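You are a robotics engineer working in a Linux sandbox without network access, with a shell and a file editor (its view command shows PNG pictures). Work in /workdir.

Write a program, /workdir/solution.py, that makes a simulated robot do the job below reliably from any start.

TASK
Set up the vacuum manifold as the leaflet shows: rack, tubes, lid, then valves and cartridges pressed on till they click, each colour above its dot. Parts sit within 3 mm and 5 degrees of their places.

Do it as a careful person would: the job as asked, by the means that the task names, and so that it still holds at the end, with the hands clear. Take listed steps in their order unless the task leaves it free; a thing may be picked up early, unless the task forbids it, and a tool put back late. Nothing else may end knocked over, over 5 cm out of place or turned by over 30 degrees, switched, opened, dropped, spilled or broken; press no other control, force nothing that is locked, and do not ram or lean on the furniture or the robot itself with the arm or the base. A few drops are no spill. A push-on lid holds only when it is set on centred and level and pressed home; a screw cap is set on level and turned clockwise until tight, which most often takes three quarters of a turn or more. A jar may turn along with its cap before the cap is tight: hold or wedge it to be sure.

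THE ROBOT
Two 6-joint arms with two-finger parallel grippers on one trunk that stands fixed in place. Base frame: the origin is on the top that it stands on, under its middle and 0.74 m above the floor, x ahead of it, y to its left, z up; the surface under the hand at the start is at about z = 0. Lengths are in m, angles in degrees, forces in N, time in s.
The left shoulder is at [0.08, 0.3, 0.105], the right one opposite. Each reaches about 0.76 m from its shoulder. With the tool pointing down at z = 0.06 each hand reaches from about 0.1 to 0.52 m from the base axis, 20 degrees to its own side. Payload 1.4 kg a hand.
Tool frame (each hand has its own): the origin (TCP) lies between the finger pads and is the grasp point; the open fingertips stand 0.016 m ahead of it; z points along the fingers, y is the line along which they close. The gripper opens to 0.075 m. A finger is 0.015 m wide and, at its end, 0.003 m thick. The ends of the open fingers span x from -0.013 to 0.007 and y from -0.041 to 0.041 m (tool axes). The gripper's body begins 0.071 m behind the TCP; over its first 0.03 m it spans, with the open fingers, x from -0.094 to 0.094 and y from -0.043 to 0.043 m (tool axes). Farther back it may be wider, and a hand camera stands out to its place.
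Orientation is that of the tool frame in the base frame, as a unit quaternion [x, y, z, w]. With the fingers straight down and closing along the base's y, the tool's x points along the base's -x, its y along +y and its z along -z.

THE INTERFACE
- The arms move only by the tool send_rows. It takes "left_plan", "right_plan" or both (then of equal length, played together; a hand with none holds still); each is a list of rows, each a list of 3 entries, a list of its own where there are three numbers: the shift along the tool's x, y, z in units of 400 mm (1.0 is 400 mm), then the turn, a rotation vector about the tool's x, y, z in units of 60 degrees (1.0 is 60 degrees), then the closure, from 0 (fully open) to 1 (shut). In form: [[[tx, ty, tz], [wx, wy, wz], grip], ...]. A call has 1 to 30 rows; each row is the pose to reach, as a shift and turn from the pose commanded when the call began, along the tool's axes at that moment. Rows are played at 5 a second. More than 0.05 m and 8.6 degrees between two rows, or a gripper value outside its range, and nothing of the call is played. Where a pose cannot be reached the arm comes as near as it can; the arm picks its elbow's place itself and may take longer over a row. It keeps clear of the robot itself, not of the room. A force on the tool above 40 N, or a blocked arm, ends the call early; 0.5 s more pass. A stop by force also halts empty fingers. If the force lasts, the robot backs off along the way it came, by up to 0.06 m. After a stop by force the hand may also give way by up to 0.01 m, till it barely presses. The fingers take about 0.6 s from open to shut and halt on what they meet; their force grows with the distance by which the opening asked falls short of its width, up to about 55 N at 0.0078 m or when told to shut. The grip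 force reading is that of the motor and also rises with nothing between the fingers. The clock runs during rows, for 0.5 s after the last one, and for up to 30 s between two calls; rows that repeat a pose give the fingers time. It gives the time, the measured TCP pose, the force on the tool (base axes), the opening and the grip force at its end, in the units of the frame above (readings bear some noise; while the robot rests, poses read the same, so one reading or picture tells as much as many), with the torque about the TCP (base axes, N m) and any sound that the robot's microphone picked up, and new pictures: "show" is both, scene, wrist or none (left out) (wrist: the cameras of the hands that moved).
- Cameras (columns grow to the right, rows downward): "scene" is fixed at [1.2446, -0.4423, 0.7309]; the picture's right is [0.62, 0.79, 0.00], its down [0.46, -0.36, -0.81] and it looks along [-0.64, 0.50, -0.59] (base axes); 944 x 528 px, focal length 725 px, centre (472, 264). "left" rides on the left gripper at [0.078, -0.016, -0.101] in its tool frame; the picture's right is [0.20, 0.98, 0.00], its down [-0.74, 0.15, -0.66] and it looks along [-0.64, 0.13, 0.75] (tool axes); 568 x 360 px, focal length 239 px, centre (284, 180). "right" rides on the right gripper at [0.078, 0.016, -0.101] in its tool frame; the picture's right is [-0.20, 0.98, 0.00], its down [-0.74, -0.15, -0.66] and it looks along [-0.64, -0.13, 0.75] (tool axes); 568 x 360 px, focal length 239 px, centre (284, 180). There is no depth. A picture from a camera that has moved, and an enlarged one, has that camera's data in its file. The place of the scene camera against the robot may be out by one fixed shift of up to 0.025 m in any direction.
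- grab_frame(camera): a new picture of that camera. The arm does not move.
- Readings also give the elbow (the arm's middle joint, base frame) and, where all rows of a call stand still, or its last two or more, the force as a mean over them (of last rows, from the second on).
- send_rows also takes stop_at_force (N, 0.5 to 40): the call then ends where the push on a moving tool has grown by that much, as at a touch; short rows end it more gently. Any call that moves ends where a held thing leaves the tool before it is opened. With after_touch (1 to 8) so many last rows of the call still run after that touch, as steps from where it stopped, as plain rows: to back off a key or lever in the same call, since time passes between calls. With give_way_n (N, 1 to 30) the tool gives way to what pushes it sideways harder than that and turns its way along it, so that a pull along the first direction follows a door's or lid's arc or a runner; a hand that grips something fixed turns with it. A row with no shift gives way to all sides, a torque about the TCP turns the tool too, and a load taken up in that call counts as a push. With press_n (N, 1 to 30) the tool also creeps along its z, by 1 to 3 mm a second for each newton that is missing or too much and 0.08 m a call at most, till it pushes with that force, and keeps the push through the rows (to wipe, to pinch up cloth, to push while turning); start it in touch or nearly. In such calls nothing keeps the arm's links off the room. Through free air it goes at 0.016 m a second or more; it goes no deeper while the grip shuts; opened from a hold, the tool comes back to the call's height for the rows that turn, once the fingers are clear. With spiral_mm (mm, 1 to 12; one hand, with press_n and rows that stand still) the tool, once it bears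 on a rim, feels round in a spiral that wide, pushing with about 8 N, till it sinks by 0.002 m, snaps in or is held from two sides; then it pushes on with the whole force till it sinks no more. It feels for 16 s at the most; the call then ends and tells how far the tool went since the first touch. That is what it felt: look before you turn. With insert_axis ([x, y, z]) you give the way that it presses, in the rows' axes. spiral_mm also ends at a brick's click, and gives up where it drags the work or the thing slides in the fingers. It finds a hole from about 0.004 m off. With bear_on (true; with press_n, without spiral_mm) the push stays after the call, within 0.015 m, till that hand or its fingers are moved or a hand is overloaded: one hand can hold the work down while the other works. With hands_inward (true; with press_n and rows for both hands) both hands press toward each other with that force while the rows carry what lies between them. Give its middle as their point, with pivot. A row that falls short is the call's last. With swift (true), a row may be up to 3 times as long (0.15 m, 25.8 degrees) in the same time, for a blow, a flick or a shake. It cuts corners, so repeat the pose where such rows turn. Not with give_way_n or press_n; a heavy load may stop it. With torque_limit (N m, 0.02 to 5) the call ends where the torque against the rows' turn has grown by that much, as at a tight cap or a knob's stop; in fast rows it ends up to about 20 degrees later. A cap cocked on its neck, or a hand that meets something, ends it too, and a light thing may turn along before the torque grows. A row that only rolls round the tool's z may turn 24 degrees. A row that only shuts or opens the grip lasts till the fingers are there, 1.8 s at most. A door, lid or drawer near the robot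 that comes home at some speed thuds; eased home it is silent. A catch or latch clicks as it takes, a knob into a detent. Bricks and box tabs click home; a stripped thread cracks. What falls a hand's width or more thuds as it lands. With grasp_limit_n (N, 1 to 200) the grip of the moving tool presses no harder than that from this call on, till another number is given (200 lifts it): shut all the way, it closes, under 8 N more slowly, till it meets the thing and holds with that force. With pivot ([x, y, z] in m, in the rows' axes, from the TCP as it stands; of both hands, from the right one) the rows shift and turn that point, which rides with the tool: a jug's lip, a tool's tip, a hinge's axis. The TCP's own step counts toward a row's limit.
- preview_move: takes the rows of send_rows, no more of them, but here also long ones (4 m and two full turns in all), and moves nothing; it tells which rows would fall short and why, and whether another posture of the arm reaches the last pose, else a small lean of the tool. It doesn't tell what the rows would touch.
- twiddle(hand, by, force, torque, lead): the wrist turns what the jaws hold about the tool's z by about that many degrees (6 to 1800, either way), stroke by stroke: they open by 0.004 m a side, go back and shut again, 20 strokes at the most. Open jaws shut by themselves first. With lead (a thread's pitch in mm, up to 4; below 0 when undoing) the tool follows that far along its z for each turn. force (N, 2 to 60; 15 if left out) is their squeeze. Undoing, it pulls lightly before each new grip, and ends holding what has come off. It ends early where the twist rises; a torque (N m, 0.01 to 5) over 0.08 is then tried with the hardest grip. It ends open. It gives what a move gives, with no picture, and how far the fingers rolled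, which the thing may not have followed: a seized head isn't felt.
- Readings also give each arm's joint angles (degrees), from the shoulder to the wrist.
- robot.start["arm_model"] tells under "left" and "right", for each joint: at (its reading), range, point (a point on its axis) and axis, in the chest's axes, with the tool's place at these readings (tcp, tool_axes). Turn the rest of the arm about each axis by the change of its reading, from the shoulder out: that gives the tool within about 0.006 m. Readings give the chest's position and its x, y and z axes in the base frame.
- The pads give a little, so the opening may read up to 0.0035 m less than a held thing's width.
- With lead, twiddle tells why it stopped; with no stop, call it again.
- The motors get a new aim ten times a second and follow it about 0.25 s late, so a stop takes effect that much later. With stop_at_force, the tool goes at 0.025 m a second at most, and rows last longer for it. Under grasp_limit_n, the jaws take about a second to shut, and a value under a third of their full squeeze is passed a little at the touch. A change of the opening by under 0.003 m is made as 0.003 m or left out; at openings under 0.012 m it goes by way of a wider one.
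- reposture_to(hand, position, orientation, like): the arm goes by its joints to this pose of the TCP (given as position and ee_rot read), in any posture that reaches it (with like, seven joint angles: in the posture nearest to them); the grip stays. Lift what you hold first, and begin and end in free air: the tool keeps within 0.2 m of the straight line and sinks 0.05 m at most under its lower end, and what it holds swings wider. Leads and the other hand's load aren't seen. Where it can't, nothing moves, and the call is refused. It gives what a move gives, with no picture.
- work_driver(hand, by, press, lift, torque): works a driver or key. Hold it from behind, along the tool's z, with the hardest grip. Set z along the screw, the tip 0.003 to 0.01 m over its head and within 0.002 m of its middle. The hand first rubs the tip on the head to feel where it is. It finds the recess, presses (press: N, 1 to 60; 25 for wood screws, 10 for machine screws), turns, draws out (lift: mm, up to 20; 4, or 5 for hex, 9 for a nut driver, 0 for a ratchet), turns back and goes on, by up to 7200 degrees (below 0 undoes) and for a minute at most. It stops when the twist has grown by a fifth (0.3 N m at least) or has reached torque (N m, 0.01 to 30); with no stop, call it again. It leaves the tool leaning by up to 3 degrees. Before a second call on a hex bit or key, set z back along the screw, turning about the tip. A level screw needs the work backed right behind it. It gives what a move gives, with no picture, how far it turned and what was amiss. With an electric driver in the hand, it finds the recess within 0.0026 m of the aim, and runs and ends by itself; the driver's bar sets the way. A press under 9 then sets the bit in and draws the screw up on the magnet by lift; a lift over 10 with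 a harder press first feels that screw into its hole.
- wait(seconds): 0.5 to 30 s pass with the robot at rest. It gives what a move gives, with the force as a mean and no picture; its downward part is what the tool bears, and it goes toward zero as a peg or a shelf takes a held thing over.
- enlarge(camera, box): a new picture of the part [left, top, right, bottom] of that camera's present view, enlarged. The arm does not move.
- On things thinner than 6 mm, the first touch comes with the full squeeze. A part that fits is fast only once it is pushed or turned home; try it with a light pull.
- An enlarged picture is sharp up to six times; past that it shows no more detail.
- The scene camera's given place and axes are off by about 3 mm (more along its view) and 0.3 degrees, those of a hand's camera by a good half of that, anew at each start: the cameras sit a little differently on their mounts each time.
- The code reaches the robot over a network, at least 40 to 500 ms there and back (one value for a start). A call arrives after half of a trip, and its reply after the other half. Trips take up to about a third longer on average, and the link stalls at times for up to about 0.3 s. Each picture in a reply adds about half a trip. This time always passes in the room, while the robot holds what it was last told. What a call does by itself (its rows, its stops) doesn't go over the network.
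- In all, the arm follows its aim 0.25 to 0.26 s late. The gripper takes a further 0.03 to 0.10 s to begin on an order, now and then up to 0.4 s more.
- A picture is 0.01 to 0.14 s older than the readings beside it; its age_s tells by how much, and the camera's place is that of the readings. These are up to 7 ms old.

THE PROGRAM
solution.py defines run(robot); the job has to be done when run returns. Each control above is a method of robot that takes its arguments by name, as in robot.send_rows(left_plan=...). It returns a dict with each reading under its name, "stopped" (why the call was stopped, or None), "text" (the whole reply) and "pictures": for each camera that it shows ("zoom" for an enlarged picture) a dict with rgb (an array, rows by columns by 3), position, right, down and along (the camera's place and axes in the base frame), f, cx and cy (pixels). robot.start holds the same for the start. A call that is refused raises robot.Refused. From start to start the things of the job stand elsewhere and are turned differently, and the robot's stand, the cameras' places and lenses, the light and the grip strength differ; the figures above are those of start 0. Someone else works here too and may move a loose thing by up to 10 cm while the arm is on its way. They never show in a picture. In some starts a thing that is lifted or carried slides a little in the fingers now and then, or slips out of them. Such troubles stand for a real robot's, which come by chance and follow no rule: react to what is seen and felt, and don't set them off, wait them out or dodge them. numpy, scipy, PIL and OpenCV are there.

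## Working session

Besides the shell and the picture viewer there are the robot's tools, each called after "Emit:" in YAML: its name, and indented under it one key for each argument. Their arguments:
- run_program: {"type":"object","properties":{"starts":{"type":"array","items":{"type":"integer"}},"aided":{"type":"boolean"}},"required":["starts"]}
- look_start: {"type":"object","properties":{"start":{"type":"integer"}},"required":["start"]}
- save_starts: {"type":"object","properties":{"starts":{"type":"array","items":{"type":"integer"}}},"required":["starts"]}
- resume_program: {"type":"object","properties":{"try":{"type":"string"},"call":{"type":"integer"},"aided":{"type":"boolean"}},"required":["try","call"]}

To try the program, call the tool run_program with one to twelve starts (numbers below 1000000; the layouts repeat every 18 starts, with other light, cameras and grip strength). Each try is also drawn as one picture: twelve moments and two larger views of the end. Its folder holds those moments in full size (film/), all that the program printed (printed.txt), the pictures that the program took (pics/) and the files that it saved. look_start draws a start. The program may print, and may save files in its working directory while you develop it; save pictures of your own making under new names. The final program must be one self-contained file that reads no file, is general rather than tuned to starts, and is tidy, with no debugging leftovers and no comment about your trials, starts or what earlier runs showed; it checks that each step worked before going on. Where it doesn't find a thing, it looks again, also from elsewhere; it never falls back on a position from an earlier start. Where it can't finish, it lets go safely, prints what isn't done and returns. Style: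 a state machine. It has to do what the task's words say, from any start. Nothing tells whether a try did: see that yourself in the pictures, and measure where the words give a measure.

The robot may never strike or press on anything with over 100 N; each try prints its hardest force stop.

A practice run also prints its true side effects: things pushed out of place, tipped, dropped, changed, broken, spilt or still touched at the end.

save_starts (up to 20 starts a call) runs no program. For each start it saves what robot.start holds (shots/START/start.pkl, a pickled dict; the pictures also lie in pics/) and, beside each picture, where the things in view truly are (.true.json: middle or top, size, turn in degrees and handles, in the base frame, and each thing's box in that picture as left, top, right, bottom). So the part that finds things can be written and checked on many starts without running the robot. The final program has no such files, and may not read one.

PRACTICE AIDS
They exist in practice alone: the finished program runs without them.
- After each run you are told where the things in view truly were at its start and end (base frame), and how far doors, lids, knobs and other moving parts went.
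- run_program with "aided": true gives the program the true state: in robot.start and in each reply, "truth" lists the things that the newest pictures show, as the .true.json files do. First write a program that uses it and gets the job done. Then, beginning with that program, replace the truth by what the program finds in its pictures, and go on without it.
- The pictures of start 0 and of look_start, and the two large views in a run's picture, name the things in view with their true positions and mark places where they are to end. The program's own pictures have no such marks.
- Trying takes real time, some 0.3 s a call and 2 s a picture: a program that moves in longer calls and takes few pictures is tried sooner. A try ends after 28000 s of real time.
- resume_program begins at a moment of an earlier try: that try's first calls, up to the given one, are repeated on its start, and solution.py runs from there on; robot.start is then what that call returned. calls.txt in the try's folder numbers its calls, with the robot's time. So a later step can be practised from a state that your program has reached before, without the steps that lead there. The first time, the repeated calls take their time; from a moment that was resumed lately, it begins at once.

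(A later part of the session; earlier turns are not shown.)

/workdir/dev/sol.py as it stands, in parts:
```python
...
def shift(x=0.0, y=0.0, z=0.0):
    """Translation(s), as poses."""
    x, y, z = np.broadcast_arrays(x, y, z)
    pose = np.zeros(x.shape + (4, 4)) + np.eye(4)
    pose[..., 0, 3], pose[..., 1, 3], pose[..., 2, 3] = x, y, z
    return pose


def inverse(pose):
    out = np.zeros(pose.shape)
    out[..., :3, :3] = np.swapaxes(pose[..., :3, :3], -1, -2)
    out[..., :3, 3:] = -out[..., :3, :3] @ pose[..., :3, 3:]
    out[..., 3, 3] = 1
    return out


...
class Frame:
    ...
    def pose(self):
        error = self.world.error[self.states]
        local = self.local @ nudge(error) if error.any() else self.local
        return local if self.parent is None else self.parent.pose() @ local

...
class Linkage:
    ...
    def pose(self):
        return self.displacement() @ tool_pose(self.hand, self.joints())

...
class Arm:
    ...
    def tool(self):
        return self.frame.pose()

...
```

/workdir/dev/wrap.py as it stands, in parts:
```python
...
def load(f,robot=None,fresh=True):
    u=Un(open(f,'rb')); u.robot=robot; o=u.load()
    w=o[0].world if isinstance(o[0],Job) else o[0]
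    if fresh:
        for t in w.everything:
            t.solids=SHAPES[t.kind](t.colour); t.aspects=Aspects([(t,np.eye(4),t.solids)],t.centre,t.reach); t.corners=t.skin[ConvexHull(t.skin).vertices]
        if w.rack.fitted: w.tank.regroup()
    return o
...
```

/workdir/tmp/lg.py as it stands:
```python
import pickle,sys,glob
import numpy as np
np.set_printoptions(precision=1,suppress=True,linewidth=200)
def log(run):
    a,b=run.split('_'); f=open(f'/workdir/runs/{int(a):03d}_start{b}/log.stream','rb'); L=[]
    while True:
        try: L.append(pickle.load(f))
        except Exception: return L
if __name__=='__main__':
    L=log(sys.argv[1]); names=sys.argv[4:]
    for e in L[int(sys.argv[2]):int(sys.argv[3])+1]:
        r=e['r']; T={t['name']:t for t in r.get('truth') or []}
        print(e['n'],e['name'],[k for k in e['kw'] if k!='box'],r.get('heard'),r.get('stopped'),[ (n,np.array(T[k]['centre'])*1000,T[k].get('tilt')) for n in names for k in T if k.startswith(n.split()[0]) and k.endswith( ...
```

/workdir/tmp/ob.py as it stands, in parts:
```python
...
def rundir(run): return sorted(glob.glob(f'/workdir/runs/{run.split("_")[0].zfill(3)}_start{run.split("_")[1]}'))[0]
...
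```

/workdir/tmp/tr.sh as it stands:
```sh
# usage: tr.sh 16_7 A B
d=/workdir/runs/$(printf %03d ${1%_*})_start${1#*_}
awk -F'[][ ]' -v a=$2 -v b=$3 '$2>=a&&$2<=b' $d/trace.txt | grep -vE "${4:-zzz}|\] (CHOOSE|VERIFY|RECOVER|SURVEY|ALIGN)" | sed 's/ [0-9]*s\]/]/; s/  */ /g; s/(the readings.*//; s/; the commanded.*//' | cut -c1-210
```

```bash
cd /workdir; cat src/30_vision.py
```

```text
# ---------------------------------------------------------------------------------------------
# Pictures, and what the model predicts in them
# ---------------------------------------------------------------------------------------------

def tones(rgb):
    """Brightness and two hue coordinates that don't depend on it."""
    r, g, b = np.moveaxis(np.log(np.asarray(rgb, np.float32) + 14), -1, 0)
    return np.stack([(r + g) / 2, r - g, b - (r + g) / 2], -1)


CLASS_TONES = {  # middle and spread in the open, and the same behind glass
    "unknown": ((4.70, 0.27, -0.70), (0.70, 0.080, 0.15), (5.80, 0.00, 0.00), (0.20, 0.200, 0.30)),
    "bench": ((5.05, -0.12, -0.51), (0.38, 0.050, 0.11), (4.98, -0.15, -0.48), (0.25, 0.040, 0.07)),
    "dark": ((4.15, 0.00, -0.31), (0.36, 0.080, 0.13), (4.55, -0.03, -0.42), (0.22, 0.055, 0.07)),
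    "grey": ((4.92, 0.03, -0.35), (0.24, 0.040, 0.07), (4.95, -0.02, -0.38), (0.13, 0.030, 0.04)),
    "white": ((5.30, 0.08, -0.45), (0.32, 0.055, 0.10), (5.10, -0.01, -0.44), (0.26, 0.050, 0.07)),
    "red": ((4.45, 1.00, -0.95), (0.60, 0.300, 0.40), (4.75, 0.33, -0.62), (0.35, 0.140, 0.14)),
    "yellow": ((5.05, 0.18, -1.70), (0.55, 0.120, 0.42), (5.00, 0.06, -1.05), (0.35, 0.070, 0.22)),
    "green": ((4.35, -0.75, -0.50), (0.55, 0.210, 0.25), (4.65, -0.40, -0.45), (0.30, 0.095, 0.12)),
    "blue": ((4.10, -0.28, 0.40), (0.60, 0.200, 0.22), (4.55, -0.14, -0.02), (0.35, 0.100, 0.13))}
CLASS_OF = np.array([PAINT[{"hand": "dark", "shade": "dark", "milky": "white", "paper": "white"}.get(name, name)]
                     for name in PAINTS])
VEILED = len(CLASS_TONES)
COLOURED = np.isin(2 * list(CLASS_TONES), COLOURS)


def class_table(column):
    """For each colour, in steps of three, how likely it shows each class (0 to 255)."""
    tone = tones(np.stack(grid(*[np.arange(100) * 3 + 1.5] * 3), -1))
    odds = [np.exp(-0.5 * norm((tone - np.float32(row[column])) / np.float32(row[column + 1])) ** 2)
            for row in CLASS_TONES.values()]
    odds[0] += 0.005
    chance = np.stack(odds, -1) / sum(odds)[:, None]
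    chance[:, 0] = 0.5 * (1 - chance[:, COLOURED[:VEILED]].sum(1))
    return (255 * chance).astype(np.uint8).reshape(100, 100, 100, -1)


CLASS_TABLE = np.concatenate([class_table(0), class_table(2)], -1)


class Lens:
    """A pinhole camera at a pose."""

    def __init__(self, picture, pose=None):
        self.focal, self.middle = picture["f"], np.array([picture["cx"], picture["cy"]]) - 0.5
        self.size, self.pose = np.array(np.shape(picture["rgb"])[1::-1]), pose

    def pixels(self, points):
        """Pixels of points given in the camera's frame."""
        return self.focal * points[..., :2] / np.maximum(points[..., 2:], 1e-3) + self.middle

    def project(self, points):
        return self.pixels(carry(inverse(self.pose), points))

    def rays(self, pixels):
        flat_rays = (np.asarray(pixels, float) - self.middle) / self.focal
        return unit(np.concatenate([flat_rays, np.ones(flat_rays.shape[:-1] + (1,))], -1)) @ self.pose[:3, :3].T

    def inside(self, pixels, border=0):
        return np.all((pixels >= border) & (pixels <= self.size - 1 - border), -1)

    def scale(self, point):
        """Pixels a metre at a point."""
        return self.focal / max(carry(inverse(self.pose), point)[2], 0.03)


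def bench_colour(rgb):
    """The colour of the lit bench in a picture, or None if it shows too little of it."""
    pixels = np.asarray(rgb, np.float32)[::4, ::4].reshape(-1, 3)
    _, redness, blueness = tones(pixels).T
    lit = pixels[:, 1] > 0.45 * np.percentile(pixels[:, 1], 98)
    pixels = pixels[(redness < -0.03) & (redness > -0.3) & (blueness < -0.25) & lit]
    if len(pixels) < 0.08 * len(lit):
        return None
    return np.median(pixels[pixels[:, 1] >= np.percentile(pixels[:, 1], 35)], axis=0)


class View(Lens):
    """One picture, balanced so that the bench has its usual colour."""

    def __init__(self, camera, picture, balance):
        super().__init__(picture)
        self.rgb = cv2.GaussianBlur(np.asarray(picture["rgb"], np.float32), (0, 0), 0.7) * np.float32(balance)
        self.camera, self.maps = camera, {}

    def classes(self, blur=0):
        """How likely each pixel shows each class.  Blurred by so many pixels, it is thinned out as much."""
        if blur not in self.maps:
            if blur:
                rows, columns = (np.minimum(np.arange(0, size, blur) + blur // 2, size - 1) for size in self.size[::-1])
                blurred = cv2.blur(cv2.blur(self.classes(), (2 * blur + 1,) * 2), (blur, blur))
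                self.maps[blur] = blurred[np.ix_(rows, columns)]
            else:
                r, g, b = np.moveaxis(np.minimum(self.rgb / 3, 99).astype(np.uint8), -1, 0)
                self.maps[blur] = CLASS_TABLE[r, g, b]
        return self.maps[blur]


class Hits:
    """What rays from one point meet among placed shapes, each given as (owner, pose, solids)."""

    def __init__(self, shapes, origin, rays):
        self.origin, self.rays, self.count = origin, rays, 0
        self.depth = np.where(rays[:, 2] < -1e-3, -origin[2] / np.minimum(rays[:, 2], -1e-3), 9.0)
        x, y, _ = self.points().T
        self.paint = np.where((x > 0) & (x < 1.0) & (y > -0.33) & (y < 0.42), PAINT["bench"], PAINT["unknown"])
        self.shape, self.upward = np.full(len(rays), -1), np.ones(len(rays))
        self.veils = {PAINT[name]: np.full(len(rays), np.inf) for name in ("clear", "glass")}
        for _, pose, solids in shapes:
            self.add(pose, solids)

    def add(self, pose, solids):
        start, local = carry(inverse(pose), self.origin), self.rays @ pose[:3, :3]
        for solid in solids:
            offset = solid.centre - start
            gap = offset @ offset - solid.reach ** 2
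            near = np.flatnonzero(local @ offset > np.sqrt(gap)) if gap > 0 else np.arange(len(local))
            if not len(near):
                continue
            depth, normal = solid.hit(start, local[near])
            if solid.paint in self.veils:
                np.minimum.at(self.veils[solid.paint], near, depth)
                continue
            closer = depth < self.depth[near]
            near = near[closer]
            self.depth[near], self.paint[near], self.shape[near] = depth[closer], solid.paint, self.count
            self.upward[near] = normal[closer] @ pose[2, :3]
        self.count += 1

    def points(self):
        return self.origin + self.depth[:, None] * self.rays

    def colours(self):
        rgb = PAINT_RGB[self.paint] * (0.75 + 0.25 * self.upward)[:, None]
        for paint, depth in self.veils.items():
            rgb += (depth < self.depth)[:, None] * PAINT_OPACITY[paint] * (PAINT_RGB[paint] - rgb)
        return rgb

    def classes(self):
        return (CLASS_OF[self.paint] + VEILED * (self.veils[PAINT["glass"]] < self.depth)) * (self.paint > 0)


def outline_samples(view, pose, solids, spacing):
    """Points and tangents on a shape's edges and silhouettes, about `spacing` pixels apart."""
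    eye = carry(inverse(pose), view.pose[:3, 3])
    points, tangents = [np.zeros((0, 3))], [np.zeros((0, 3))]
    for solid in solids:
        step = max(spacing * norm(solid.centre - eye) / view.focal, 1.2 * MM, solid.reach / 25)
        for start, end, radius in solid.lines:
            count = int(norm(end - start) / step)
            along = start + ((np.arange(count) + 0.5) / max(count, 1))[:, None] * (end - start)
            tangent = unit(end - start)
            to_eye = eye - start - ((eye - start) @ tangent) * tangent
            sine = min(radius / max(norm(to_eye), 1e-6), 1.0)
            across = np.sqrt(1 - sine ** 2) * np.cross(tangent, unit(to_eye))
            for side in (-1, 1) if radius else (0,):
                outward = radius * (side * across + sine * unit(to_eye))
                buried = (outward * ((start + end) / 2 - solid.centre) < -1e-9).any()
                points.append(along[:0 if buried else count] + outward)
                tangents.append(np.tile(tangent, (len(points[-1]), 1)))
        for centre, axis, radius in solid.circles:
            count = max(int(2 * np.pi * radius / step), 8)
            radial = ring(axis, count)
            points.append(centre + radius * radial)
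            tangents.append(np.cross(axis, radial))
    groups = np.repeat(np.arange(len(points)), [len(p) for p in points])
    return np.vstack(points), np.vstack(tangents), groups


class Outline:
    """The visible edges of some owners in a view, with the step of colour expected across each."""

    def __init__(self, view, shapes, owners, spacing=4):
        self.view = view
        eye, to_camera, columns = view.pose[:3, 3], inverse(view.pose), []
        for index, (owner, pose, solids) in enumerate(shapes):
            local, tangent, group = outline_samples(view, pose, solids if owner in owners else [], spacing)
            columns.append((local, carry(pose, local), tangent @ pose[:3, :3].T,
                            np.full(len(local), index), group + 1000 * index))
        local, points, tangent, shape, group = (np.concatenate(column) for column in zip(*columns))
        seen = carry(to_camera, points)
        pixel = view.pixels(seen)
        along = view.pixels(carry(to_camera, points + 0.1 * MM * tangent)) - pixel
        scale = view.focal / np.maximum(seen[:, 2], 1e-3)
        keep = np.flatnonzero((seen[:, 2] > 0.03) & view.inside(pixel, 4) & (norm(along) > 0.02 * MM * scale))
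        normal = unit(along[keep, ::-1] * (1, -1))
        pixel, scale, depth = pixel[keep], scale[keep], norm(points[keep] - eye)
        aside = np.maximum(1.6, 1.4 * MM * scale)[:, None] * normal
        hits = Hits(shapes, eye, view.rays(np.vstack([pixel + part * aside for part in (-1, 1, 0, -0.3, 0.3)])))
        rgb, paint, reach, met = (a.reshape((5, len(keep)) + a.shape[1:])
                                  for a in (hits.colours(), hits.paint, hits.depth, hits.shape))
        open_side = paint[:2] == PAINT["unknown"]
        hidden = reach[2] < depth - np.where(met[2] == shape[keep], 6 * MM, 2 * MM)
        hidden |= ((reach[:2] < depth - 12 * MM) & (met[:2] != shape[keep])).any(0)
        hidden |= (open_side & (reach[:2] < depth + 4 * MM)).any(0) | open_side.all(0)
        kind = CLASS_OF[paint]
        good = ~hidden & (kind[0] != kind[1]) & (kind[:2] == kind[3:]).all(0) & (norm(rgb[1] - rgb[0]) > 28)
        self.local, self.points, self.shape, self.group = (a[keep][good] for a in (local, points, shape, group))
        self.normal, self.scale = normal[good], scale[good]
        self.sides, self.open_side = rgb[:2, good], open_side[:, good]

    def match(self, pixel, reach):
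        """Distance along each normal from `pixel` to the likeliest edge; NaN where there is none."""
        half = int(np.ceil(reach.max())) + 3
        offsets = np.arange(-half, half + 1, dtype=np.float32)
        where = (pixel[:, None] + offsets[:, None] * self.normal[:, None]).astype(np.float32)
        profile = cv2.remap(self.view.rgb, where[..., 0], where[..., 1], cv2.INTER_LINEAR,
                            borderMode=cv2.BORDER_REPLICATE)
        before, after, offsets = profile[:, :-4], profile[:, 4:], offsets[2:-2]
        first = np.where(self.open_side[0, :, None, None], before, self.sides[0][:, None])
        second = np.where(self.open_side[1, :, None, None], after, self.sides[1][:, None])
        expected, change = second - first, profile[:, 3:-1] - profile[:, 1:-3]
        strength = np.maximum((change * unit(expected)).sum(-1), 0)
        hue_miss = sum(norm((tones(seen + 25) - tones(want + 25)) * (0.55, 1.2, 0.9)) ** 2
                       for seen, want in ((before, first + expected / 8), (after, second - expected / 8)))
        peak = (strength >= np.roll(strength, 1, 1)) & (strength > np.roll(strength, -1, 1))
        peak &= (strength > np.maximum(7, 0.1 * norm(expected))) & (strength > 0.5 * norm(change))
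        peak &= (np.abs(offsets) <= reach[:, None]) & (hue_miss < 0.8)
        merit = peak * np.sqrt(strength) * np.exp(-2 * hue_miss - (offsets / reach[:, None]) ** 2)
        best = np.clip(merit.argmax(1), 1, len(offsets) - 2)
        low, top, high = (strength[np.arange(len(best)), best + k] for k in (-1, 0, 1))
        fine = 0.5 * (high - low) / np.maximum(2 * top - low - high, 1e-6)
        return np.where(merit.max(1) > 0, offsets[best] + np.clip(fine, -1, 1), np.nan)


def sphere_points(count):
    height, angle = 1 - (2 * np.arange(count) + 1) / count, np.arange(count) * np.pi * (3 - np.sqrt(5))
    return np.column_stack([np.sqrt(1 - height ** 2) * np.cos(angle), np.sqrt(1 - height ** 2) * np.sin(angle), height])


class Aspects:
    """For each direction of view, points that a group of shapes shows, with their classes, and points
    just outside of it, with the negative of the class that has to end before them."""

    DIRECTIONS, COUNT, SIZE = sphere_points(300), 480, 80

    def __init__(self, shapes, centre, reach):
        self.shapes, self.centre, self.reach = shapes, centre, reach
        self.points = np.zeros((len(self.DIRECTIONS), self.COUNT, 3), np.float32)
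        self.classes = np.zeros(self.points.shape[:2], np.int8)

    def take(self, eyes, count):
        nearest = ((eyes - self.centre) @ self.DIRECTIONS.T).argmax(1)
        for index in np.unique(nearest):
            if not self.classes[index, 0]:
                self.draw(index)
        return self.points[nearest, :count], self.classes[nearest, :count]

    def draw(self, index):
        direction, border, aloft = self.DIRECTIONS[index], 3.5 * MM + 0.06 * self.reach, shift(z=5.0)
        steps = np.linspace(-1, 1, self.SIZE) * (self.reach + border)
        shapes = [(owner, aloft @ pose, solids) for owner, pose, solids in self.shapes]
        hits = Hits(shapes, carry(aloft, self.centre + 2 * direction),
                    unit(np.stack(grid(steps, steps), -1) @ ring(direction, 4)[:2] - 2 * direction))
        gap, nearest = ndimage.distance_transform_edt((hits.shape < 0).reshape(self.SIZE, -1), steps[1] - steps[0],
                                                      return_indices=True)
        gap, nearest = gap.ravel(), (nearest[0] * self.SIZE + nearest[1]).ravel()
        classes = hits.classes()[nearest] * np.select([gap == 0, np.abs(gap / border - 0.75) < 0.3], [1, -1])
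        shown = np.flatnonzero(classes)
        if not len(shown):
            self.points[index], self.classes[index] = self.centre, PAINT["white"]
            return
        inner = np.maximum(classes[shown], 0)
        weight = np.bincount(inner)[inner] ** -0.4
        weight[inner == 0] *= 0.5 * weight[inner > 0].sum() / weight[inner == 0].sum()
        marks = shown[np.searchsorted(np.cumsum(weight) / weight.sum(), np.arange(self.COUNT) * 0.618034 % 1)]
        hits.depth = hits.depth[nearest]
        self.points[index], self.classes[index] = hits.points()[marks] - aloft[:3, 3], classes[marks]


class Backdrop(Hits):
    """The model drawn coarsely into a view, to weigh what a thing would add to it."""

    def __init__(self, view, shapes):
        self.view, self.step = view, int(view.size[0] // 140)
        columns, rows = (np.arange(0, size, self.step) + (self.step - 1) / 2 for size in view.size)
        self.rows = len(rows)
        super().__init__(shapes, view.pose[:3, 3], view.rays(np.stack(grid(columns, rows), -1)))

    def cell(self, column, row):
        return column // self.step * self.rows + row // self.step

    def weigh(self, thing, poses, blur_mm=0.0, count=Aspects.COUNT):
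        """For the points of a thing at each pose: what speaks for it there, what speaks against it,
        how much could speak for it at best, and whether it is a coloured one."""
        view = self.view
        in_camera = (inverse(view.pose) @ poses).astype(np.float32)
        points, classes = thing.aspects.take(inverse(in_camera)[:, :3, 3], count)
        seen = carry(in_camera, points)
        pixel = np.rint(view.pixels(seen))
        inside = view.inside(pixel) & (seen[..., 2] > 0.02)
        column, row = np.moveaxis((pixel * inside[..., None]).astype(int), -1, 0)
        cell = self.cell(column, row)
        scale = view.focal / np.maximum(carry(in_camera, thing.centre)[:, 2], 0.05)
        blur = blur_mm * MM * np.median(scale)
        blur = int(2 ** min(np.round(np.log2(blur)), 5)) if blur > 0.71 else 0
        chances, column, row = view.classes(blur), column // max(blur, 1), row // max(blur, 1)
        depth = norm(seen)
        weight = (inside & (depth < self.depth[cell] + 6 * MM + 0.1 * (classes < 0) * thing.reach)) * 1.5 / count
        weight *= np.minimum(thing.reach * scale / 16, 1)[:, None]
        behind, kind = self.classes()[cell], np.abs(classes)
        kind = np.where(self.veils[PAINT["glass"]][cell] < depth, kind % VEILED + VEILED, kind)
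        behind = np.where(kind > VEILED, behind % VEILED + VEILED * (behind > 0), behind)
        own = chances[row, column, kind] / 255
        spilling = own * (behind != kind) * ((behind > 0) | COLOURED[kind])
        against = np.where(classes > 0, chances[row, column, behind] / 255, spilling)
        return weight * own * (classes > 0), weight * against, weight * (classes > 0), COLOURED[kind]
```

```bash
cd /workdir/tmp; sh tr.sh 20_61 257 400 'send_rows|enlarge|grab' | cut -c1-200 | head -50; python3 lg.py 20_61 170 260 "green tube" | cut -c1-200 | head -12; cat raw.py; cat ob.py
```

```text
[257] look 2.6s right hand [-1. -1.2 0.3] 
[257] GRASP green tube@bench [502.9 0.4 81.4] l90.4 y-140.4 right slant -60 at [10.3 0. 63.2] open 22 cost 12.3 q [37. 41. 61. 48. 8. -8.] 
[259] settle 0.5 in 2
[262] settle 6.7 in 2
[262] !! Setback: the fingers don't get to the green tube
[262] INSPECT 
[268] look 2.3s right hand [ 0. 0. -0.] 
[268] REACH green tube 
[275] look 2.7s right hand [-0.9 -0.9 0.1] 
[275] GRASP green tube@bench [503.1 -0.1 81.4] l90.1 y-138.6 right slant -60 at [10.3 -0. 63.2] open 34 cost 16.5 q [35. 41. 60. 49. 2. -9.] 
[276] settle 0.8 in 1
[279] settle 6.8 in 2
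[279] !! Setback: the fingers don't get to the green tube
[279] REACH green tube 
[282] look 2.4s right hand [-1.9 1.1 0.1] 
[282] GRASP green tube@bench [503. -0. 81.4] l90.0 y-138.6 right slant -60 at [10.3 0. 63.2] open 34 cost 16.8 q [35. 41. 59. 49. 2. -9.] 
[284] settle 1.4 in 2
[287] settle 7.6 in 2
[287] !! Setback: the fingers don't get to the green tube
[287] INSPECT 
[290] look 2.9s right hand [-0.6 1. -0. ] 
[290] REACH green tube 
[294] look 2.6s right hand [ 0. -0.7 0.6] 
[294] GRASP green tube@bench [502.8 0.1 81.4] l90.1 y-138.6 right slant -60 at [10.3 0. 63.2] open 22 cost 10.2 q [37. 40. 62. 47. 7. -9.] 
[295] settle 0.3 in 1
[298] settle 7.0 in 2
[298] !! Setback: the fingers don't get to the green tube
[298] REACH green tube 
[301] look 2.9s right hand [-2.4 0.3 -0.4] green tube@bench [505.9 1. 81.4] l89.9 y-137.3;
[301] GRASP green tube@bench [505.9 1. 81.4] l89.9 y-137.3 right slant -60 at [10.3 0. 63.2] open 22 cost 9.8 q [32. 44. 55. 53. -5. -9.] 
[303] settle 1.0 in 2
[306] settle 5.5 in 2
[306] !! Setback: the fingers don't get to the green tube
[306] INSPECT 
[311] look 2.3s right hand [-0. 0. 0.] green tube@bench [505.9 5.3 81.3] l90.3 y-141.8;
[311] REACH green tube 
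[316] look 3.6s right hand [ 0. -0.9 0.1] 
[316] GRASP green tube@bench [505.9 5.2 81.3] l90.2 y-141.7 right slant -60 at [10.3 0. 63.2] open 22 cost 10.8 q [36. 43. 57. 50. 4. -5.] 
[318] settle 2.0 in 2
[321] settle 2.3 in 2
[323] CARRY w 14.8 
[325] LAY_DOWN 
[327] look 0.8s right hand [-1.3 -0.6 0.6] inhand [1.4 0. 0.1 0. 0.4 0.1]; green valve@bench [180.5 -8.8 22.4] l0.7 y-7.9;
[331] REACH green tube 
[335] look 1.3s right hand [ 0.5 0.5 -0.3] 
[335] PUSH_OUT green tube@bench [ 337.7 -198.8 7.9] l89.8 y-103.5 right stroke [26. 26.3 0. ] cost 4.7 
[337] settle 0.3 in 2
[339] settle 0.7 in 1
[341] INSPECT 
[344] look 1.5s right hand [-0. 0.2 0.6] green tube@bench [ 341.2 -194.9 7.8] l90.0 y-103.4;
170 send_rows ['right_plan'] None None [('green tube', array([489.,   0.,  81.]), 90)]
171 send_rows ['right_plan'] None None [('green tube', array([489.,   0.,  81.]), 90)]
172 send_rows ['left_plan'] None None [('green tube', array([489.,   0.,  81.]), 90)]
173 grab_frame ['camera'] None None [('green tube', array([489.,   0.,  81.]), 90)]
174 grab_frame ['camera'] None None [('green tube', array([489.,   0.,  81.]), 90)]
175 grab_frame ['camera'] None None [('green tube', array([489.,   0.,  81.]), 90)]
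176 enlarge ['camera'] None None [('green tube', array([489.,   0.,  81.]), 90)]
177 enlarge ['camera'] None None [('green tube', array([489.,   0.,  81.]), 90)]
178 send_rows ['left_plan'] None None [('green tube', array([489.,   0.,  81.]), 90)]
179 send_rows ['right_plan'] None None [('green tube', array([489.,   0.,  81.]), 90)]
180 enlarge ['camera'] None None [('green tube', array([489.,   0.,  81.]), 90)]
181 enlarge ['camera'] None None [('green tube', array([489.,   0.,  81.]), 90)]
from ob import *
ims=[]
for a in sys.argv[2:]:
    run,ns=a.split(':')
    for n in ns.split(','):
        w,src,sought,*_=W.load(f'{rundir(run)}/snap/o{n}.pkl'); w,views,_=get(run,n); observe(w,views,_,*w.args)
        th=[t for t in w.everything if t.name==sys.argv[1]][0]
        for (c,p,b),v in zip(src,views):
            im=cv2.imdecode(p['rgb'],1)[...,::-1]; u=v.project(th.middle()); h=0.09*v.scale(th.middle())
            M=np.array([[300/h,0,300-u[0]*300/h],[0,300/h,200-u[1]*300/h]])
            ims.append(np.clip(cv2.warpAffine(im,M,(600,400),flags=cv2.INTER_CUBIC).astype(float)**0.6*255**0.4*1.1,0,255).astype(np.uint8))
mont(ims,'/workdir/tmp/m.png',2)
import sys; sys.path.insert(0,'/workdir/dev')
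from util import *
import wrap as W
def rundir(run): return sorted(glob.glob(f'/workdir/runs/{run.split("_")[0].zfill(3)}_start{run.split("_")[1]}'))[0]
def get(run,n):
    w,src,sought,*a=W.load(f'{rundir(run)}/snap/o{n}.pkl')
    views=[View(c,dict(p,rgb=cv2.imdecode(p['rgb'],1)),b) for c,p,b in src]
    w.args=a
    return w,views,sought
def model(w,v,width=420):
    k=v.size[0]/width; c,r=np.arange(width)*k,np.arange(int(v.size[1]/k))*k
    h=Hits(w.shapes(v.camera),v.pose[:3,3],v.rays(np.stack(grid(c,r),-1)))
    return np.ascontiguousarray(np.clip(h.colours(),0,255).reshape(len(c),len(r),3).transpose(1,0,2)[...,::-1].astype(np.uint8))
def verbose():
    oc=Finder.candidates
    def cand(self,th,*a):
        c=oc(self,th,*a); print(' cand',th.name,*['%.2f %s %.0f;'%(m,(carry(P,th.centre)*1000).round(),lean_of(P)/DEG) for m,_,P in c[:4]]); return c
    Finder.candidates=cand
if __name__=='__main__':
    ims=[]; flags=[a for a in sys.argv[1:] if a[0]=='-']
    if '-v' in flags: verbose()
    for a in sys.argv[1:]:
        if a[0]=='-': continue
        run,ns=a.split(':')
        for n in ns.split(','):
            w,views,sought=get(run,n); before={t:(t.known,t.middle(),t.local) for t in w.everything}; t0=time.time()
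            if '-p' in flags: w.aim(views)
            else: print('found',[t.name for t in observe(w,views,sought,*w.args)],'sure',{t.name:round(t.sureness) for t in w.everything if t.sureness})
            print(run,n,'%.1fs'%(time.time()-t0),[('LOST '+t.name) if not t.known else W.show(t)+(' %s'%W.tw(t.local@inverse(l)) if w.in_hand(t) else '') for t,(k,m,l) in before.items() if (k or t.known) and (k!=t.known or norm(t.middle()-m)>.003 or w.in_hand(t) or t in sought)])
            if '-q' in flags: continue
            for v in views:
                ims.append(draw(w,v,600/v.size[0]))
                if '-m' in flags: ims.append(model(w,v,600))
    if ims: mont(ims,'/workdir/tmp/m.png',2 if '-m' in flags else 3)
```

```bash
cd /workdir/tmp; sh tr.sh 20_55 110 300 'send_rows|enlarge|grab|settle' | cut -c1-200 | head -70; python3 raw.py "green tube" 20_55:138,150 >/dev/null
```

```text
[112] look 1.2s right hand [-0.3 -0.3 -1.1] 
[112] REACH green tube 
[117] look 1.0s left hand [-0.3 0.1 -1.6] 
[117] GRASP green tube@stand [367.3 83.2 58.1] l0.1 y-140.2 left slant 60 at [-10.5 0. 96.8] open 34 cost 0.9 q [-38. -16. 142. -5. -7. -5.] 
[122] CARRY w 15.0 
[126] STAGED DROP green tube row 12 of 18
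[126] !! Setback: the left arm stopped (staged): the held thing left the tool
[126] SEARCH 
[134] look 5.3s left hand [-0.1 0. 0.1] green tube@bench [ 508.5 -169.7 7.8] l90.0 y91.8;
[134] REACH green tube 
[138] look 2.2s right hand [ 1.5 -0.9 0.3] 
[138] GRASP green tube@bench [ 508.1 -167.7 7.8] l90.1 y90.4 right slant 90 at [-13. -0. 82.] open 27 cost 4.6 q [ 28. 38. 81. 46. 7. -63.] 
[144] CARRY w 15.0 
[150] look 1.4s right hand [ 0. -0. -0.] inhand [ 0. -0. -0. 0. 0. 0.];
[157] look 1.5s right hand [-0.4 1.2 -1. ] inhand [ 0. -0. -0. 0. 0. 0.];
[159] INSERT off [-0.1 1. 62.5 0.1 0. -0. ] 
[160] RELEASE off [-0.7 0.4 44.5 -0.1 -0. -0. ] 
[166] look 1.0s right hand [ 0. -0. 0.] LOST green tube;
[170] look 0.7s right hand [-0. 0.2 -0.1] 
[170] !! Setback: the green tube doesn't sit in its place
[170] SEARCH 
[180] look 2.2s right hand [ 0.1 -0.1 0.1] 
[180] SEARCH 
[189] look 2.2s right hand [ 0.1 -0. 0. ] 
[189] SEARCH 
[197] look 2.0s right hand [1.2 0.3 0.8] 
[197] REACH yellow tube 
[201] look 2.3s left hand [-0.2 -0.3 -0.8] 
[201] GRASP yellow tube@stand [211.1 83.4 58.1] l0.3 y-149.6 left slant 54 at [-5.2 0. 94.3] open 34 cost 0.7 q [-59. -43. 151. 19. -7. -6.] 
[204] CARRY w 15.0 
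[206] STAGED DROP yellow tube row 13 of 19
[206] !! Setback: the left arm stopped (staged): the held thing left the tool
[206] SEARCH 
[215] look 5.0s left hand [-0.2 -0.4 0.3] yellow tube@bench [413.5 50.6 15.9] l90.0 y-176.8;
[215] REACH yellow tube 
[215] INSPECT 
[220] look 2.3s left hand [-0. -0.1 -0. ] yellow tube@bench [339.1 46.6 15.8] l90.0 y2.9;
[220] REACH yellow tube 
[220] INSPECT 
[225] look 2.0s left hand [0.7 0.5 0.8] 
[225] REACH red tube 
[229] look 1.9s left hand [ 0.2 0.5 -0.5] 
[229] GRASP red tube@stand [315. 83.5 58.2] l0.2 y-157.1 left slant 48 at [-5.1 0. 94.9] open 34 cost 0.9 q [-41. -19. 136. 15. -0. -1.] 
[232] CARRY w 15.0 
[238] look 1.4s left hand [-0.5 -2.8 0.2] inhand [-1. 0. -1.3 -0. 0.2 -0. ];
[243] look 1.0s left hand [-0.4 -0.7 -0.6] inhand [-0.1 0. 0.2 -0. 0.1 0. ];
[244] INSERT off [ 0.2 -0.4 60.3 0.3 0.1 -0. ] 
[247] RELEASE off [-0.9 -0.6 8.2 0.2 0.1 -0. ] 
[253] look 2.6s left hand [ 0.1 -0.4 0.6] 
[253] SEARCH 
[265] look 2.0s left hand [ 0. -0. -0.] 
[265] SEARCH 
[274] look 2.2s left hand [0.7 1.1 0.7] 
[274] REACH yellow tube 
[278] look 2.4s left hand [-0.1 0.9 -0.3] 
[278] PUSH_OUT yellow tube@bench [339. 46.1 15.8] l89.9 y3.1 left stroke [-237. -0.3 0. ] cost 17.9 
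[284] INSPECT 
[290] look 2.9s left hand [-0.1 -0. -0. ] stand@bench [233.8 18.7 23. ] l0.0 y-1.9; LOST yellow tube; yellow cartridge@stand [207.5 19.7 44.3] l0.4 y160.3; green cartridge@stand [259.4 17.8 44.2] l0.6
[290] SEARCH 
[299] look 5.2s left hand [0.4 0.4 0. ] yellow tube@bench [279.2 49.8 15.8] l90.0 y-2.3;
[299] REACH yellow tube 
```

View /workdir/tmp/m.png

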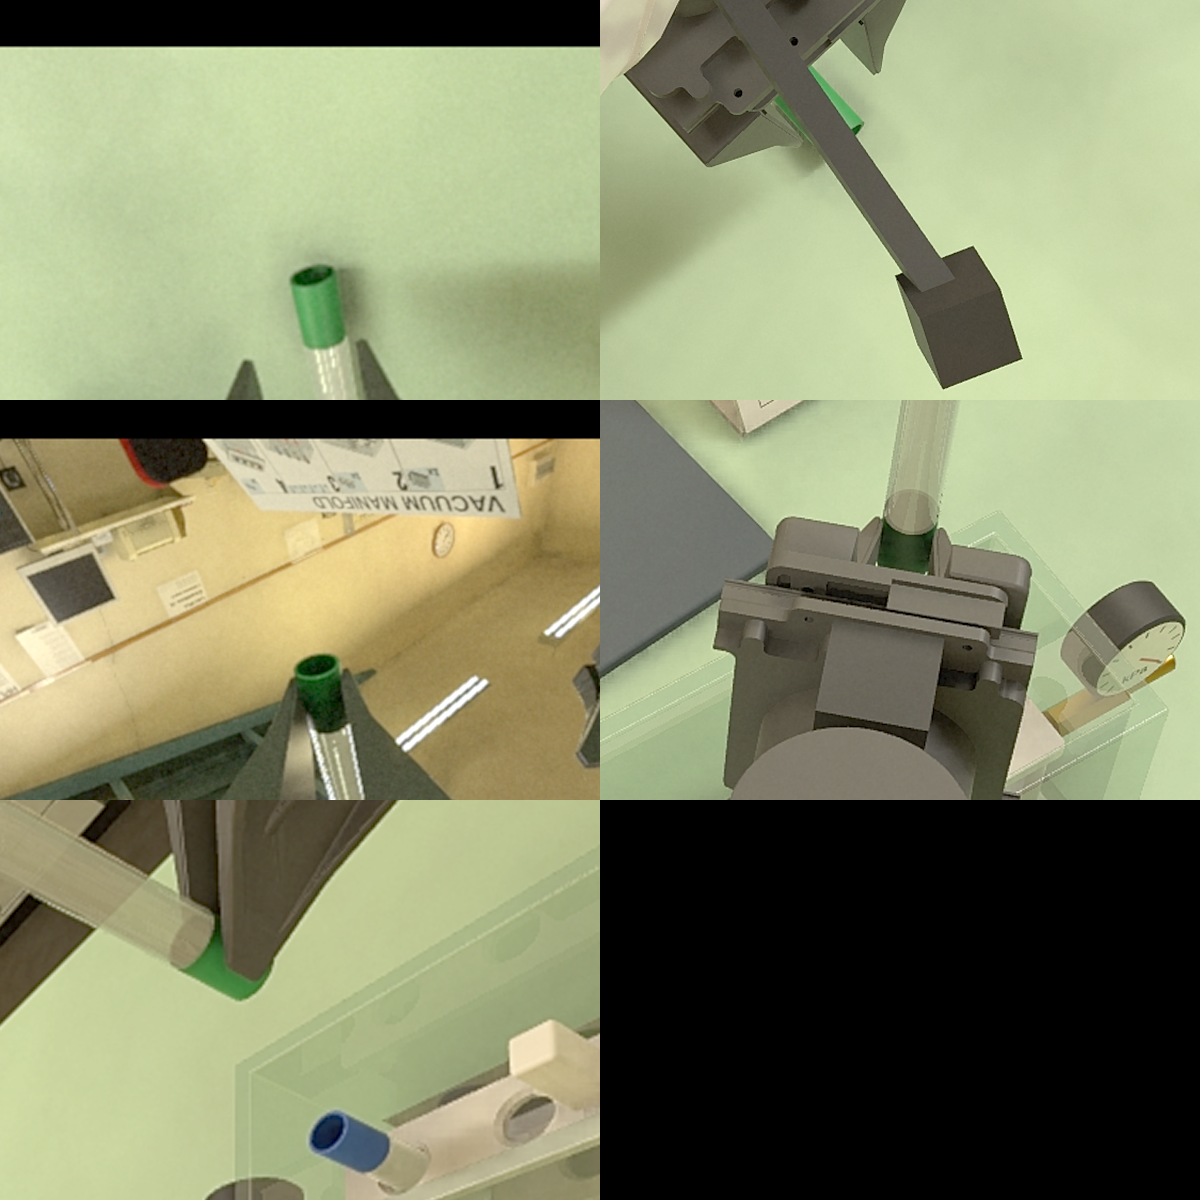

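```bash
cd /workdir/tmp; cat lg.py; python3 - <<'E'
import pickle,glob,numpy as np
np.set_printoptions(precision=1,suppress=True,linewidth=200)
print(glob.glob('/workdir/runs/020_start55/*'))
E
grep -E '^\[(27[8-9]|28[0-5]) ' /workdir/runs/020_start55/trace.txt | cut -c1-260; python3 lg.py 20_55 278 286 "yellow tube" stand | cut -c1-250
```

```text
import pickle,sys,glob
import numpy as np
np.set_printoptions(precision=1,suppress=True,linewidth=200)
def log(run):
    a,b=run.split('_'); f=open(f'/workdir/runs/{int(a):03d}_start{b}/log.stream','rb'); L=[]
    while True:
        try: L.append(pickle.load(f))
        except Exception: return L
if __name__=='__main__':
    L=log(sys.argv[1]); names=sys.argv[4:]
    for e in L[int(sys.argv[2]):int(sys.argv[3])+1]:
        r=e['r']; T={t['name']:t for t in r.get('truth') or []}
        print(e['n'],e['name'],[k for k in e['kw'] if k!='box'],r.get('heard'),r.get('stopped'),[ (n,np.array(T[k]['centre'])*1000,T[k].get('tilt')) for n in names for k in T if k.startswith(n.split()[0]) and k.endswith(n.split()[-1])])
['/workdir/runs/020_start55/film', '/workdir/runs/020_start55/calls.txt', '/workdir/runs/020_start55/solution.py', '/workdir/runs/020_start55/trace.txt', '/workdir/runs/020_start55/snap', '/workdir/runs/020_start55/log.stream', '/workdir/runs/020_start55/printed.txt', '/workdir/runs/020_start55/pics', '/workdir/runs/020_start55/film.png']
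[278 680s]   look 2.4s left hand [-0.1  0.9 -0.3] 
[278 680s] PUSH_OUT  yellow tube@bench [339.   46.1  15.8] l89.9 y3.1 left stroke [-237.    -0.3    0. ] cost 17.9 
[278 680s]   settle 0.9 in 0
[281 689s]   settle 0.6 in 2
[284 702s] INSPECT   
278 enlarge ['camera'] None None [('yellow tube', array([340.,  45.,  16.]), 90)]
279 send_rows ['left_plan'] None None [('yellow tube', array([340.,  45.,  16.]), 90)]
280 send_rows ['left_plan'] None None [('yellow tube', array([340.,  45.,  16.]), 90)]
281 send_rows ['left_plan'] None None [('yellow tube', array([340.,  45.,  16.]), 90)]
282 send_rows ['left_plan'] None None [('yellow tube', array([289.,  53.,  16.]), 90)]
283 send_rows ['left_plan'] None None [('yellow tube', array([280.,  49.,  16.]), 90)]
284 send_rows ['left_plan'] None None [('yellow tube', array([280.,  49.,  16.]), 90)]
285 send_rows ['left_plan'] None None [('yellow tube', array([280.,  49.,  16.]), 90)]
286 send_rows ['left_plan'] None None [('yellow tube', array([280.,  49.,  16.]), 90)]
```

```bash
cd /workdir; cat src/70_arms.py; cat dev/rec.py
```

```text
# ---------------------------------------------------------------------------------------------
# Driving the arms
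# ---------------------------------------------------------------------------------------------

WIDEST = 75 * MM
MASS = {"rack": 0.12, "lid": 0.18}


class Setback(Exception):
    """A step didn't work out."""


class Stopped(Setback):
    """The robot stopped a move of an arm."""

    def __init__(self, arm, reason):
        super().__init__(f"the {arm.hand} arm {reason}")
        self.arm = arm


def between(first, second, count):
    """Poses that lead evenly from one pose to another."""
    return first @ nudge(np.linspace(0, 1, count + 1)[1:, None] * twist_of(inverse(first) @ second))


class Arm:
    """One arm.  Its joints are soft and they stick, so each is commanded ahead of where it is to be: by
    what friction takes, which is learnt as the arm moves, and by what a load or a wanted push takes."""

    FRICTION = np.array([0.27, 0.45, 0.3, 0.45, 0.5, 0.4]) * DEG
    FRICTION_BY_LOAD = np.array([0.0, 0.083, 0.08, 0.25, 0.25, 0.25]) * DEG
    SAG = np.array([0.0, 0.2, 0.15, 0.0, 0.0, 0.0]) * DEG
    EASED = 0.6
    CHOICES = np.array(list(itertools.product((False, True), repeat=6)))

    def __init__(self, robot, world, hand, random):
        self.robot, self.world, self.hand, self.random = robot, world, hand, random
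        self.linkage, self.frame = world.arms[hand], world.hands[hand]
        self.command, self.command_known, self.closure = self.linkage.read, False, 0.0
        self.leads, self.clicked, self.trail = np.zeros((3, 6)), False, None

    def tool(self):
        return self.frame.pose()

    def opening(self):
        return self.world.openings[self.hand]

    def held(self):
        return self.world.held_by(self.hand)

    def note(self, reply):
        self.world.take_reading(reply)
        sounds = re.findall("snap|click|pop", str(reply.get("heard")))
        self.clicked = sounds[-1] != "pop" if sounds else self.clicked
        if reply["stopped"]:
            self.command, self.command_known = self.linkage.read, False
            raise Stopped(self, reply["stopped"])

    def fix_command(self):
        """Rows count from the commanded pose, which no reading tells; this sets it outright."""
        joints = np.clip(self.linkage.read - self.SAG, JOINT_LOW + DEG, JOINT_HIGH - DEG)
        pose = tool_pose(self.hand, joints)
        self.note(self.robot.reposture_to(hand=self.hand, position=pose[:3, 3].tolist(),
                                          orientation=Rotation.from_matrix(pose[:3, :3]).as_quat().tolist()))
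        self.command, self.command_known = joints, True

    def send(self, commands, **options):
        """Plays commanded postures, a row each, with more rows put in where a step is too long."""
        if not self.command_known:
            self.fix_command()
        steps = [self.command]
        for command in np.clip(commands, JOINT_LOW, JOINT_HIGH):
            step = twist_of(inverse(tool_pose(self.hand, steps[-1])) @ tool_pose(self.hand, command))
            length = max(norm(step[:3]) / 0.046, norm(step[3:]) / (8 * DEG)) / (3 if options.get("swift") else 1)
            steps += list(np.linspace(steps[-1], command, int(length) + 2)[1:])
        for part in np.array_split(steps[1:], (len(steps) + 28) // 30):
            twists = twist_of(inverse(tool_pose(self.hand, self.command)) @ tool_pose(self.hand, part))
            rows = [[(twist[:3] / 0.4).tolist(), (twist[3:] / (60 * DEG)).tolist(), self.closure] for twist in twists]
            reply = self.robot.send_rows(**{self.hand + "_plan": rows}, **options)
            self.command = part[-1]
            self.note(reply)

    def centred(self, readings, push=np.zeros(3)):
        """The commands that hold readings without any help from friction, and friction's hold either way."""
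        held, tools, twists = self.held(), tool_pose(self.hand, readings), joint_twists(self.hand, readings)
        torques = force_torques(twists, tools[..., :3, 3], push)
        if held:
            lifting = 9.81 * MASS.get(held.kind, 0) * UP
            torques = force_torques(twists, carry(tools @ held.local, held.centre), push + lifting)
        friction = self.FRICTION + self.FRICTION_BY_LOAD * np.abs(weight_torques(self.hand, readings) - torques)
        return readings - self.SAG + torques / STIFFNESS, friction

    def follow(self, postures, free_air=True):
        """Moves through true postures, a row each.  In free air the strain is then eased, so that nothing creeps."""
        if (joint_margin(postures) < -2 * DEG).any():
            raise Setback(f"a pose is out of the {self.hand} arm's reach")
        linkage, start, each = self.linkage, self.linkage.read, np.arange(6)
        readings = start + linkage.reading_for(postures) - linkage.reading_for(linkage.joints())
        (commands, frictions), way, turned = self.centred(readings), np.zeros(6, int), start
        strain = np.clip(self.command - self.centred(start)[0], -self.EASED * frictions[0], self.EASED * frictions[0])
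        for k, friction in enumerate(frictions):
            ahead = readings[min(k + 2, len(readings) - 1)] if not k else readings[k]
            way = np.where(np.abs(ahead - turned) > 0.05 * DEG, np.sign(ahead - turned).astype(int), way)
            turned = np.where(way * (readings[k] - turned) > 0, readings[k], turned)
            lead = np.where(way, way * friction + self.leads[way, each], strain)
            commands[k] += lead
        self.trail = np.vstack([linkage.joints(), postures])
        eased = commands[-1] - (1 - self.EASED) * lead * np.abs(way)
        self.send(np.vstack([commands, commands[-1], commands[-1], eased] if free_air else [commands, commands[-1]]))
        if free_air:
            self.leads[way, each] += 0.5 * np.abs(way) * np.clip(readings[-1] - linkage.read, -0.5 * DEG, 0.5 * DEG)
            self.leads = np.clip(self.leads, -1.5 * DEG, 1.5 * DEG)

    def travel_to(self, goal):
        """Goes to a true posture on a free path."""
        if joint_margin(goal) < 0:
            raise Setback(f"a pose is out of the {self.hand} arm's reach")
        path = find_path(self.world, self.hand, goal, self.random)
        if path is None:
            raise Setback(f"the {self.hand} arm has no free path")
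        postures, stride = [], 0.03 if self.held() else 0.04
        for start, end in itertools.pairwise([self.linkage.joints()] + path):
            share = np.linspace(0, 1, int(travel(start, end) / stride) + 4)[1:, None]
            postures += list(start + (end - start) * (share - np.sin(2 * np.pi * share) / 8))
        self.follow(np.array(postures))

    def glide(self, *tools, stride=8 * MM, free_air=True):
        """Moves the tool on straight lines through poses."""
        legs = [between(first, second, int(norm(second[:3, 3] - first[:3, 3]) / stride) + 1)
                for first, second in itertools.pairwise((self.tool(),) + tools)]
        self.follow(self.world.joints_for(self.hand, np.concatenate(legs)), free_air)

    def settle(self, tool, point, tolerance, tries=5):
        """Brings the tool to a pose in free air, with as few joints as will do.  The tolerance is that of
        the place of a point (in the tool's frame) and of the turn.  Gives the miss as a share of it."""
        for left in range(tries, -1, -1):
            axes, joints = shift(*carry(tool, point)), self.linkage.joints()
            miss = twist_of(inverse(axes) @ tool @ inverse(self.tool()) @ axes) / tolerance
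            if norm(miss) < 1 or not left:
                return norm(miss)
            twists = adjoint(inverse(axes)) @ joint_twists(self.hand, joints)
            effects = twists / tolerance[:, None] * self.CHOICES[:, None]
            moves = np.linalg.pinv(effects) @ miss
            slips = 0.05 * DEG + np.minimum(0.08 * np.abs(moves), 0.15 * DEG)
            scatter = norm(norm(np.swapaxes(effects, 1, 2)) * slips)
            costs = np.hypot(norm((effects @ moves[..., None])[..., 0] - miss), scatter)
            self.follow(joints + moves[1 + costs[1:].argmin()] * np.array([[0.6], [1.0]]))

    def press(self, force):
        """Gives a short, firm push straight down, while every joint stays where it is."""
        forces = np.append(np.arange(0, min(force, 20), 4.5), force)
        readings = np.tile(self.linkage.read, (len(forces), 1))
        commands, frictions = self.centred(readings, -forces[:, None] * UP)
        commands += np.clip(commands - commands[0], -frictions, frictions)
        self.send(np.vstack([commands[1], commands[1:], commands[-2::-1]]), swift=True)

    def set_opening(self, opening, **options):
        self.closure = float(np.clip(1 - opening / WIDEST, 0, 1))
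        self.send([self.command] * 2, **options)

    def feel_around(self, tool, axes, radius, twist):
        """Circles outward around a pose, and twists to and fro about the upright through some axes' origin."""
        share, centre = np.linspace(0.2, 1, 16), shift(*axes[:3, 3])
        angle, out = 5 * np.pi * share, radius * share
        circle = flat(out * np.cos(angle), out * np.sin(angle), 0.0, twist * share * np.sin(1.4 * angle))
        self.follow(self.world.joints_for(self.hand, centre @ circle @ inverse(centre) @ tool), free_air=False)

    def back_off(self):
        """Goes a little way back along the last move."""
        trail = self.trail[travel(self.trail, self.linkage.joints()).argmin()::-1]
        self.follow(trail[:1 + np.count_nonzero(np.cumsum(travel(trail[:-1], trail[1:])) < 0.08)], free_air=False)

    def let_go(self, opening, way):
        """Takes the strain off the joints, opens the fingers and draws back."""
        self.send([self.centred(self.linkage.read)[0]])
        self.set_opening(opening)
        self.glide(shift(*way) @ self.tool())
import os; os.environ['OPENBLAS_NUM_THREADS']='1'
import pickle,time
class Rec:
    """robot wrapper that logs the calls"""
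    def __init__(s,robot):
        s.r=robot; s.start=robot.start; s.Refused=robot.Refused; s.n=0; s.f=open('log.stream','wb'); s.txt=open('trace.txt','w'); s.t=0; s.rec('start',{},robot.start); s.t0=time.time()
    def say(s,*a): print('[%d %.0fs]'%(s.n,s.t),*a,file=s.txt,flush=True)
    def rec(s,name,kw,r):
        d={k:v for k,v in r.items() if k!='pictures'}
        d['pictures']={c:{k:v for k,v in p.items() if k!='rgb'} for c,p in r.get('pictures',{}).items()}
        if 'left_position' in r: s.last=r; s.t=r['time_s']
        pickle.dump(dict(n=s.n,name=name,kw=kw,r=d,t=time.time()),s.f); s.f.flush()
    def __getattr__(s,name):
        if name.startswith('__'): raise AttributeError(name)
        def call(**kw):
            s.n+=1
            try: r=getattr(s.r,name)(**kw)
            except s.Refused as e: s.say('REFUSED',name,e); raise
            s.rec(name,kw,r)
            extra=[l for l in r['text'].split('\n') if l and not l.startswith(('time_s','left_','right_','chest','left joints','right joints','truth','stops so far','stopped in','hardest press'))]
            if (extra and name not in('enlarge','grab_frame')) or r.get('stopped'): s.say(name,'TEXT',extra,r.get('stopped'))
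            return r
        return call
```

```bash
cd /workdir/tmp; python3 - <<'E'
from lg import *
L=log('20_55')
for e in L[280:285]:
    r=e['r']; print(e['n'],np.array(r['left_position'])*1000,r['left_wrist_force'],r['left_gripper_width'],[ (t['name'],np.array(t['centre'])*1000) for t in r['truth'] if 'stand' in t['name'] or 'tray' in t['name']])
from ob import *
job,nm=W.load(rundir('20_55')+'/snap/s278.pkl'); s=job.stance; w=job.world
print(nm, s.tool.round(3), s.opening, s.way*1000); print(w.stand.pose().round(3), w.tank.pose().round(3))
print((inverse(w.stand.pose())@s.tool@shift(z=.018)).round(3)*1000)
E
python3 raw.py "yellow tube" 20_55:278,290 >/dev/null
```

```text
280 [403.3  41.8  37.8] [-0.8, -0.1, 0.4] 0.0066 []
281 [402.7  41.7  35.8] [0.8, -0.1, 0.9] 0.0066 []
282 [297.4  41.3  42.7] [5.4, 0.8, 0.8] 0.0048 []
283 [178.1  40.3  43.2] [5.3, -0.2, 1.9] 0.0048 []
284 [184.2  40.6  88.4] [-0.2, -1.1, -0.4] 0.0051 []
push_out [[-0.9  0.2  0.4  0.4]
 [-0.   0.9 -0.4  0. ]
 [-0.4 -0.4 -0.8  0. ]
 [ 0.   0.   0.   1. ]] 0.006 [ 0.  0. 45.]
[[ 1.  -0.  -0.   0.3]
 [ 0.   1.   0.   0. ]
 [ 0.  -0.   1.   0. ]
 [ 0.   0.   0.   1. ]] [[ 1.   0.1  0.   0.6]
 [-0.1  1.   0.   0. ]
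 [-0.  -0.   1.   0. ]
 [ 0.   0.   0.   1. ]]
[[-906.  179.  383.  121.]
 [   1.  906. -422.   18.]
 [-422. -383. -822.   18.]
 [   0.    0.    0. 1000.]]
```

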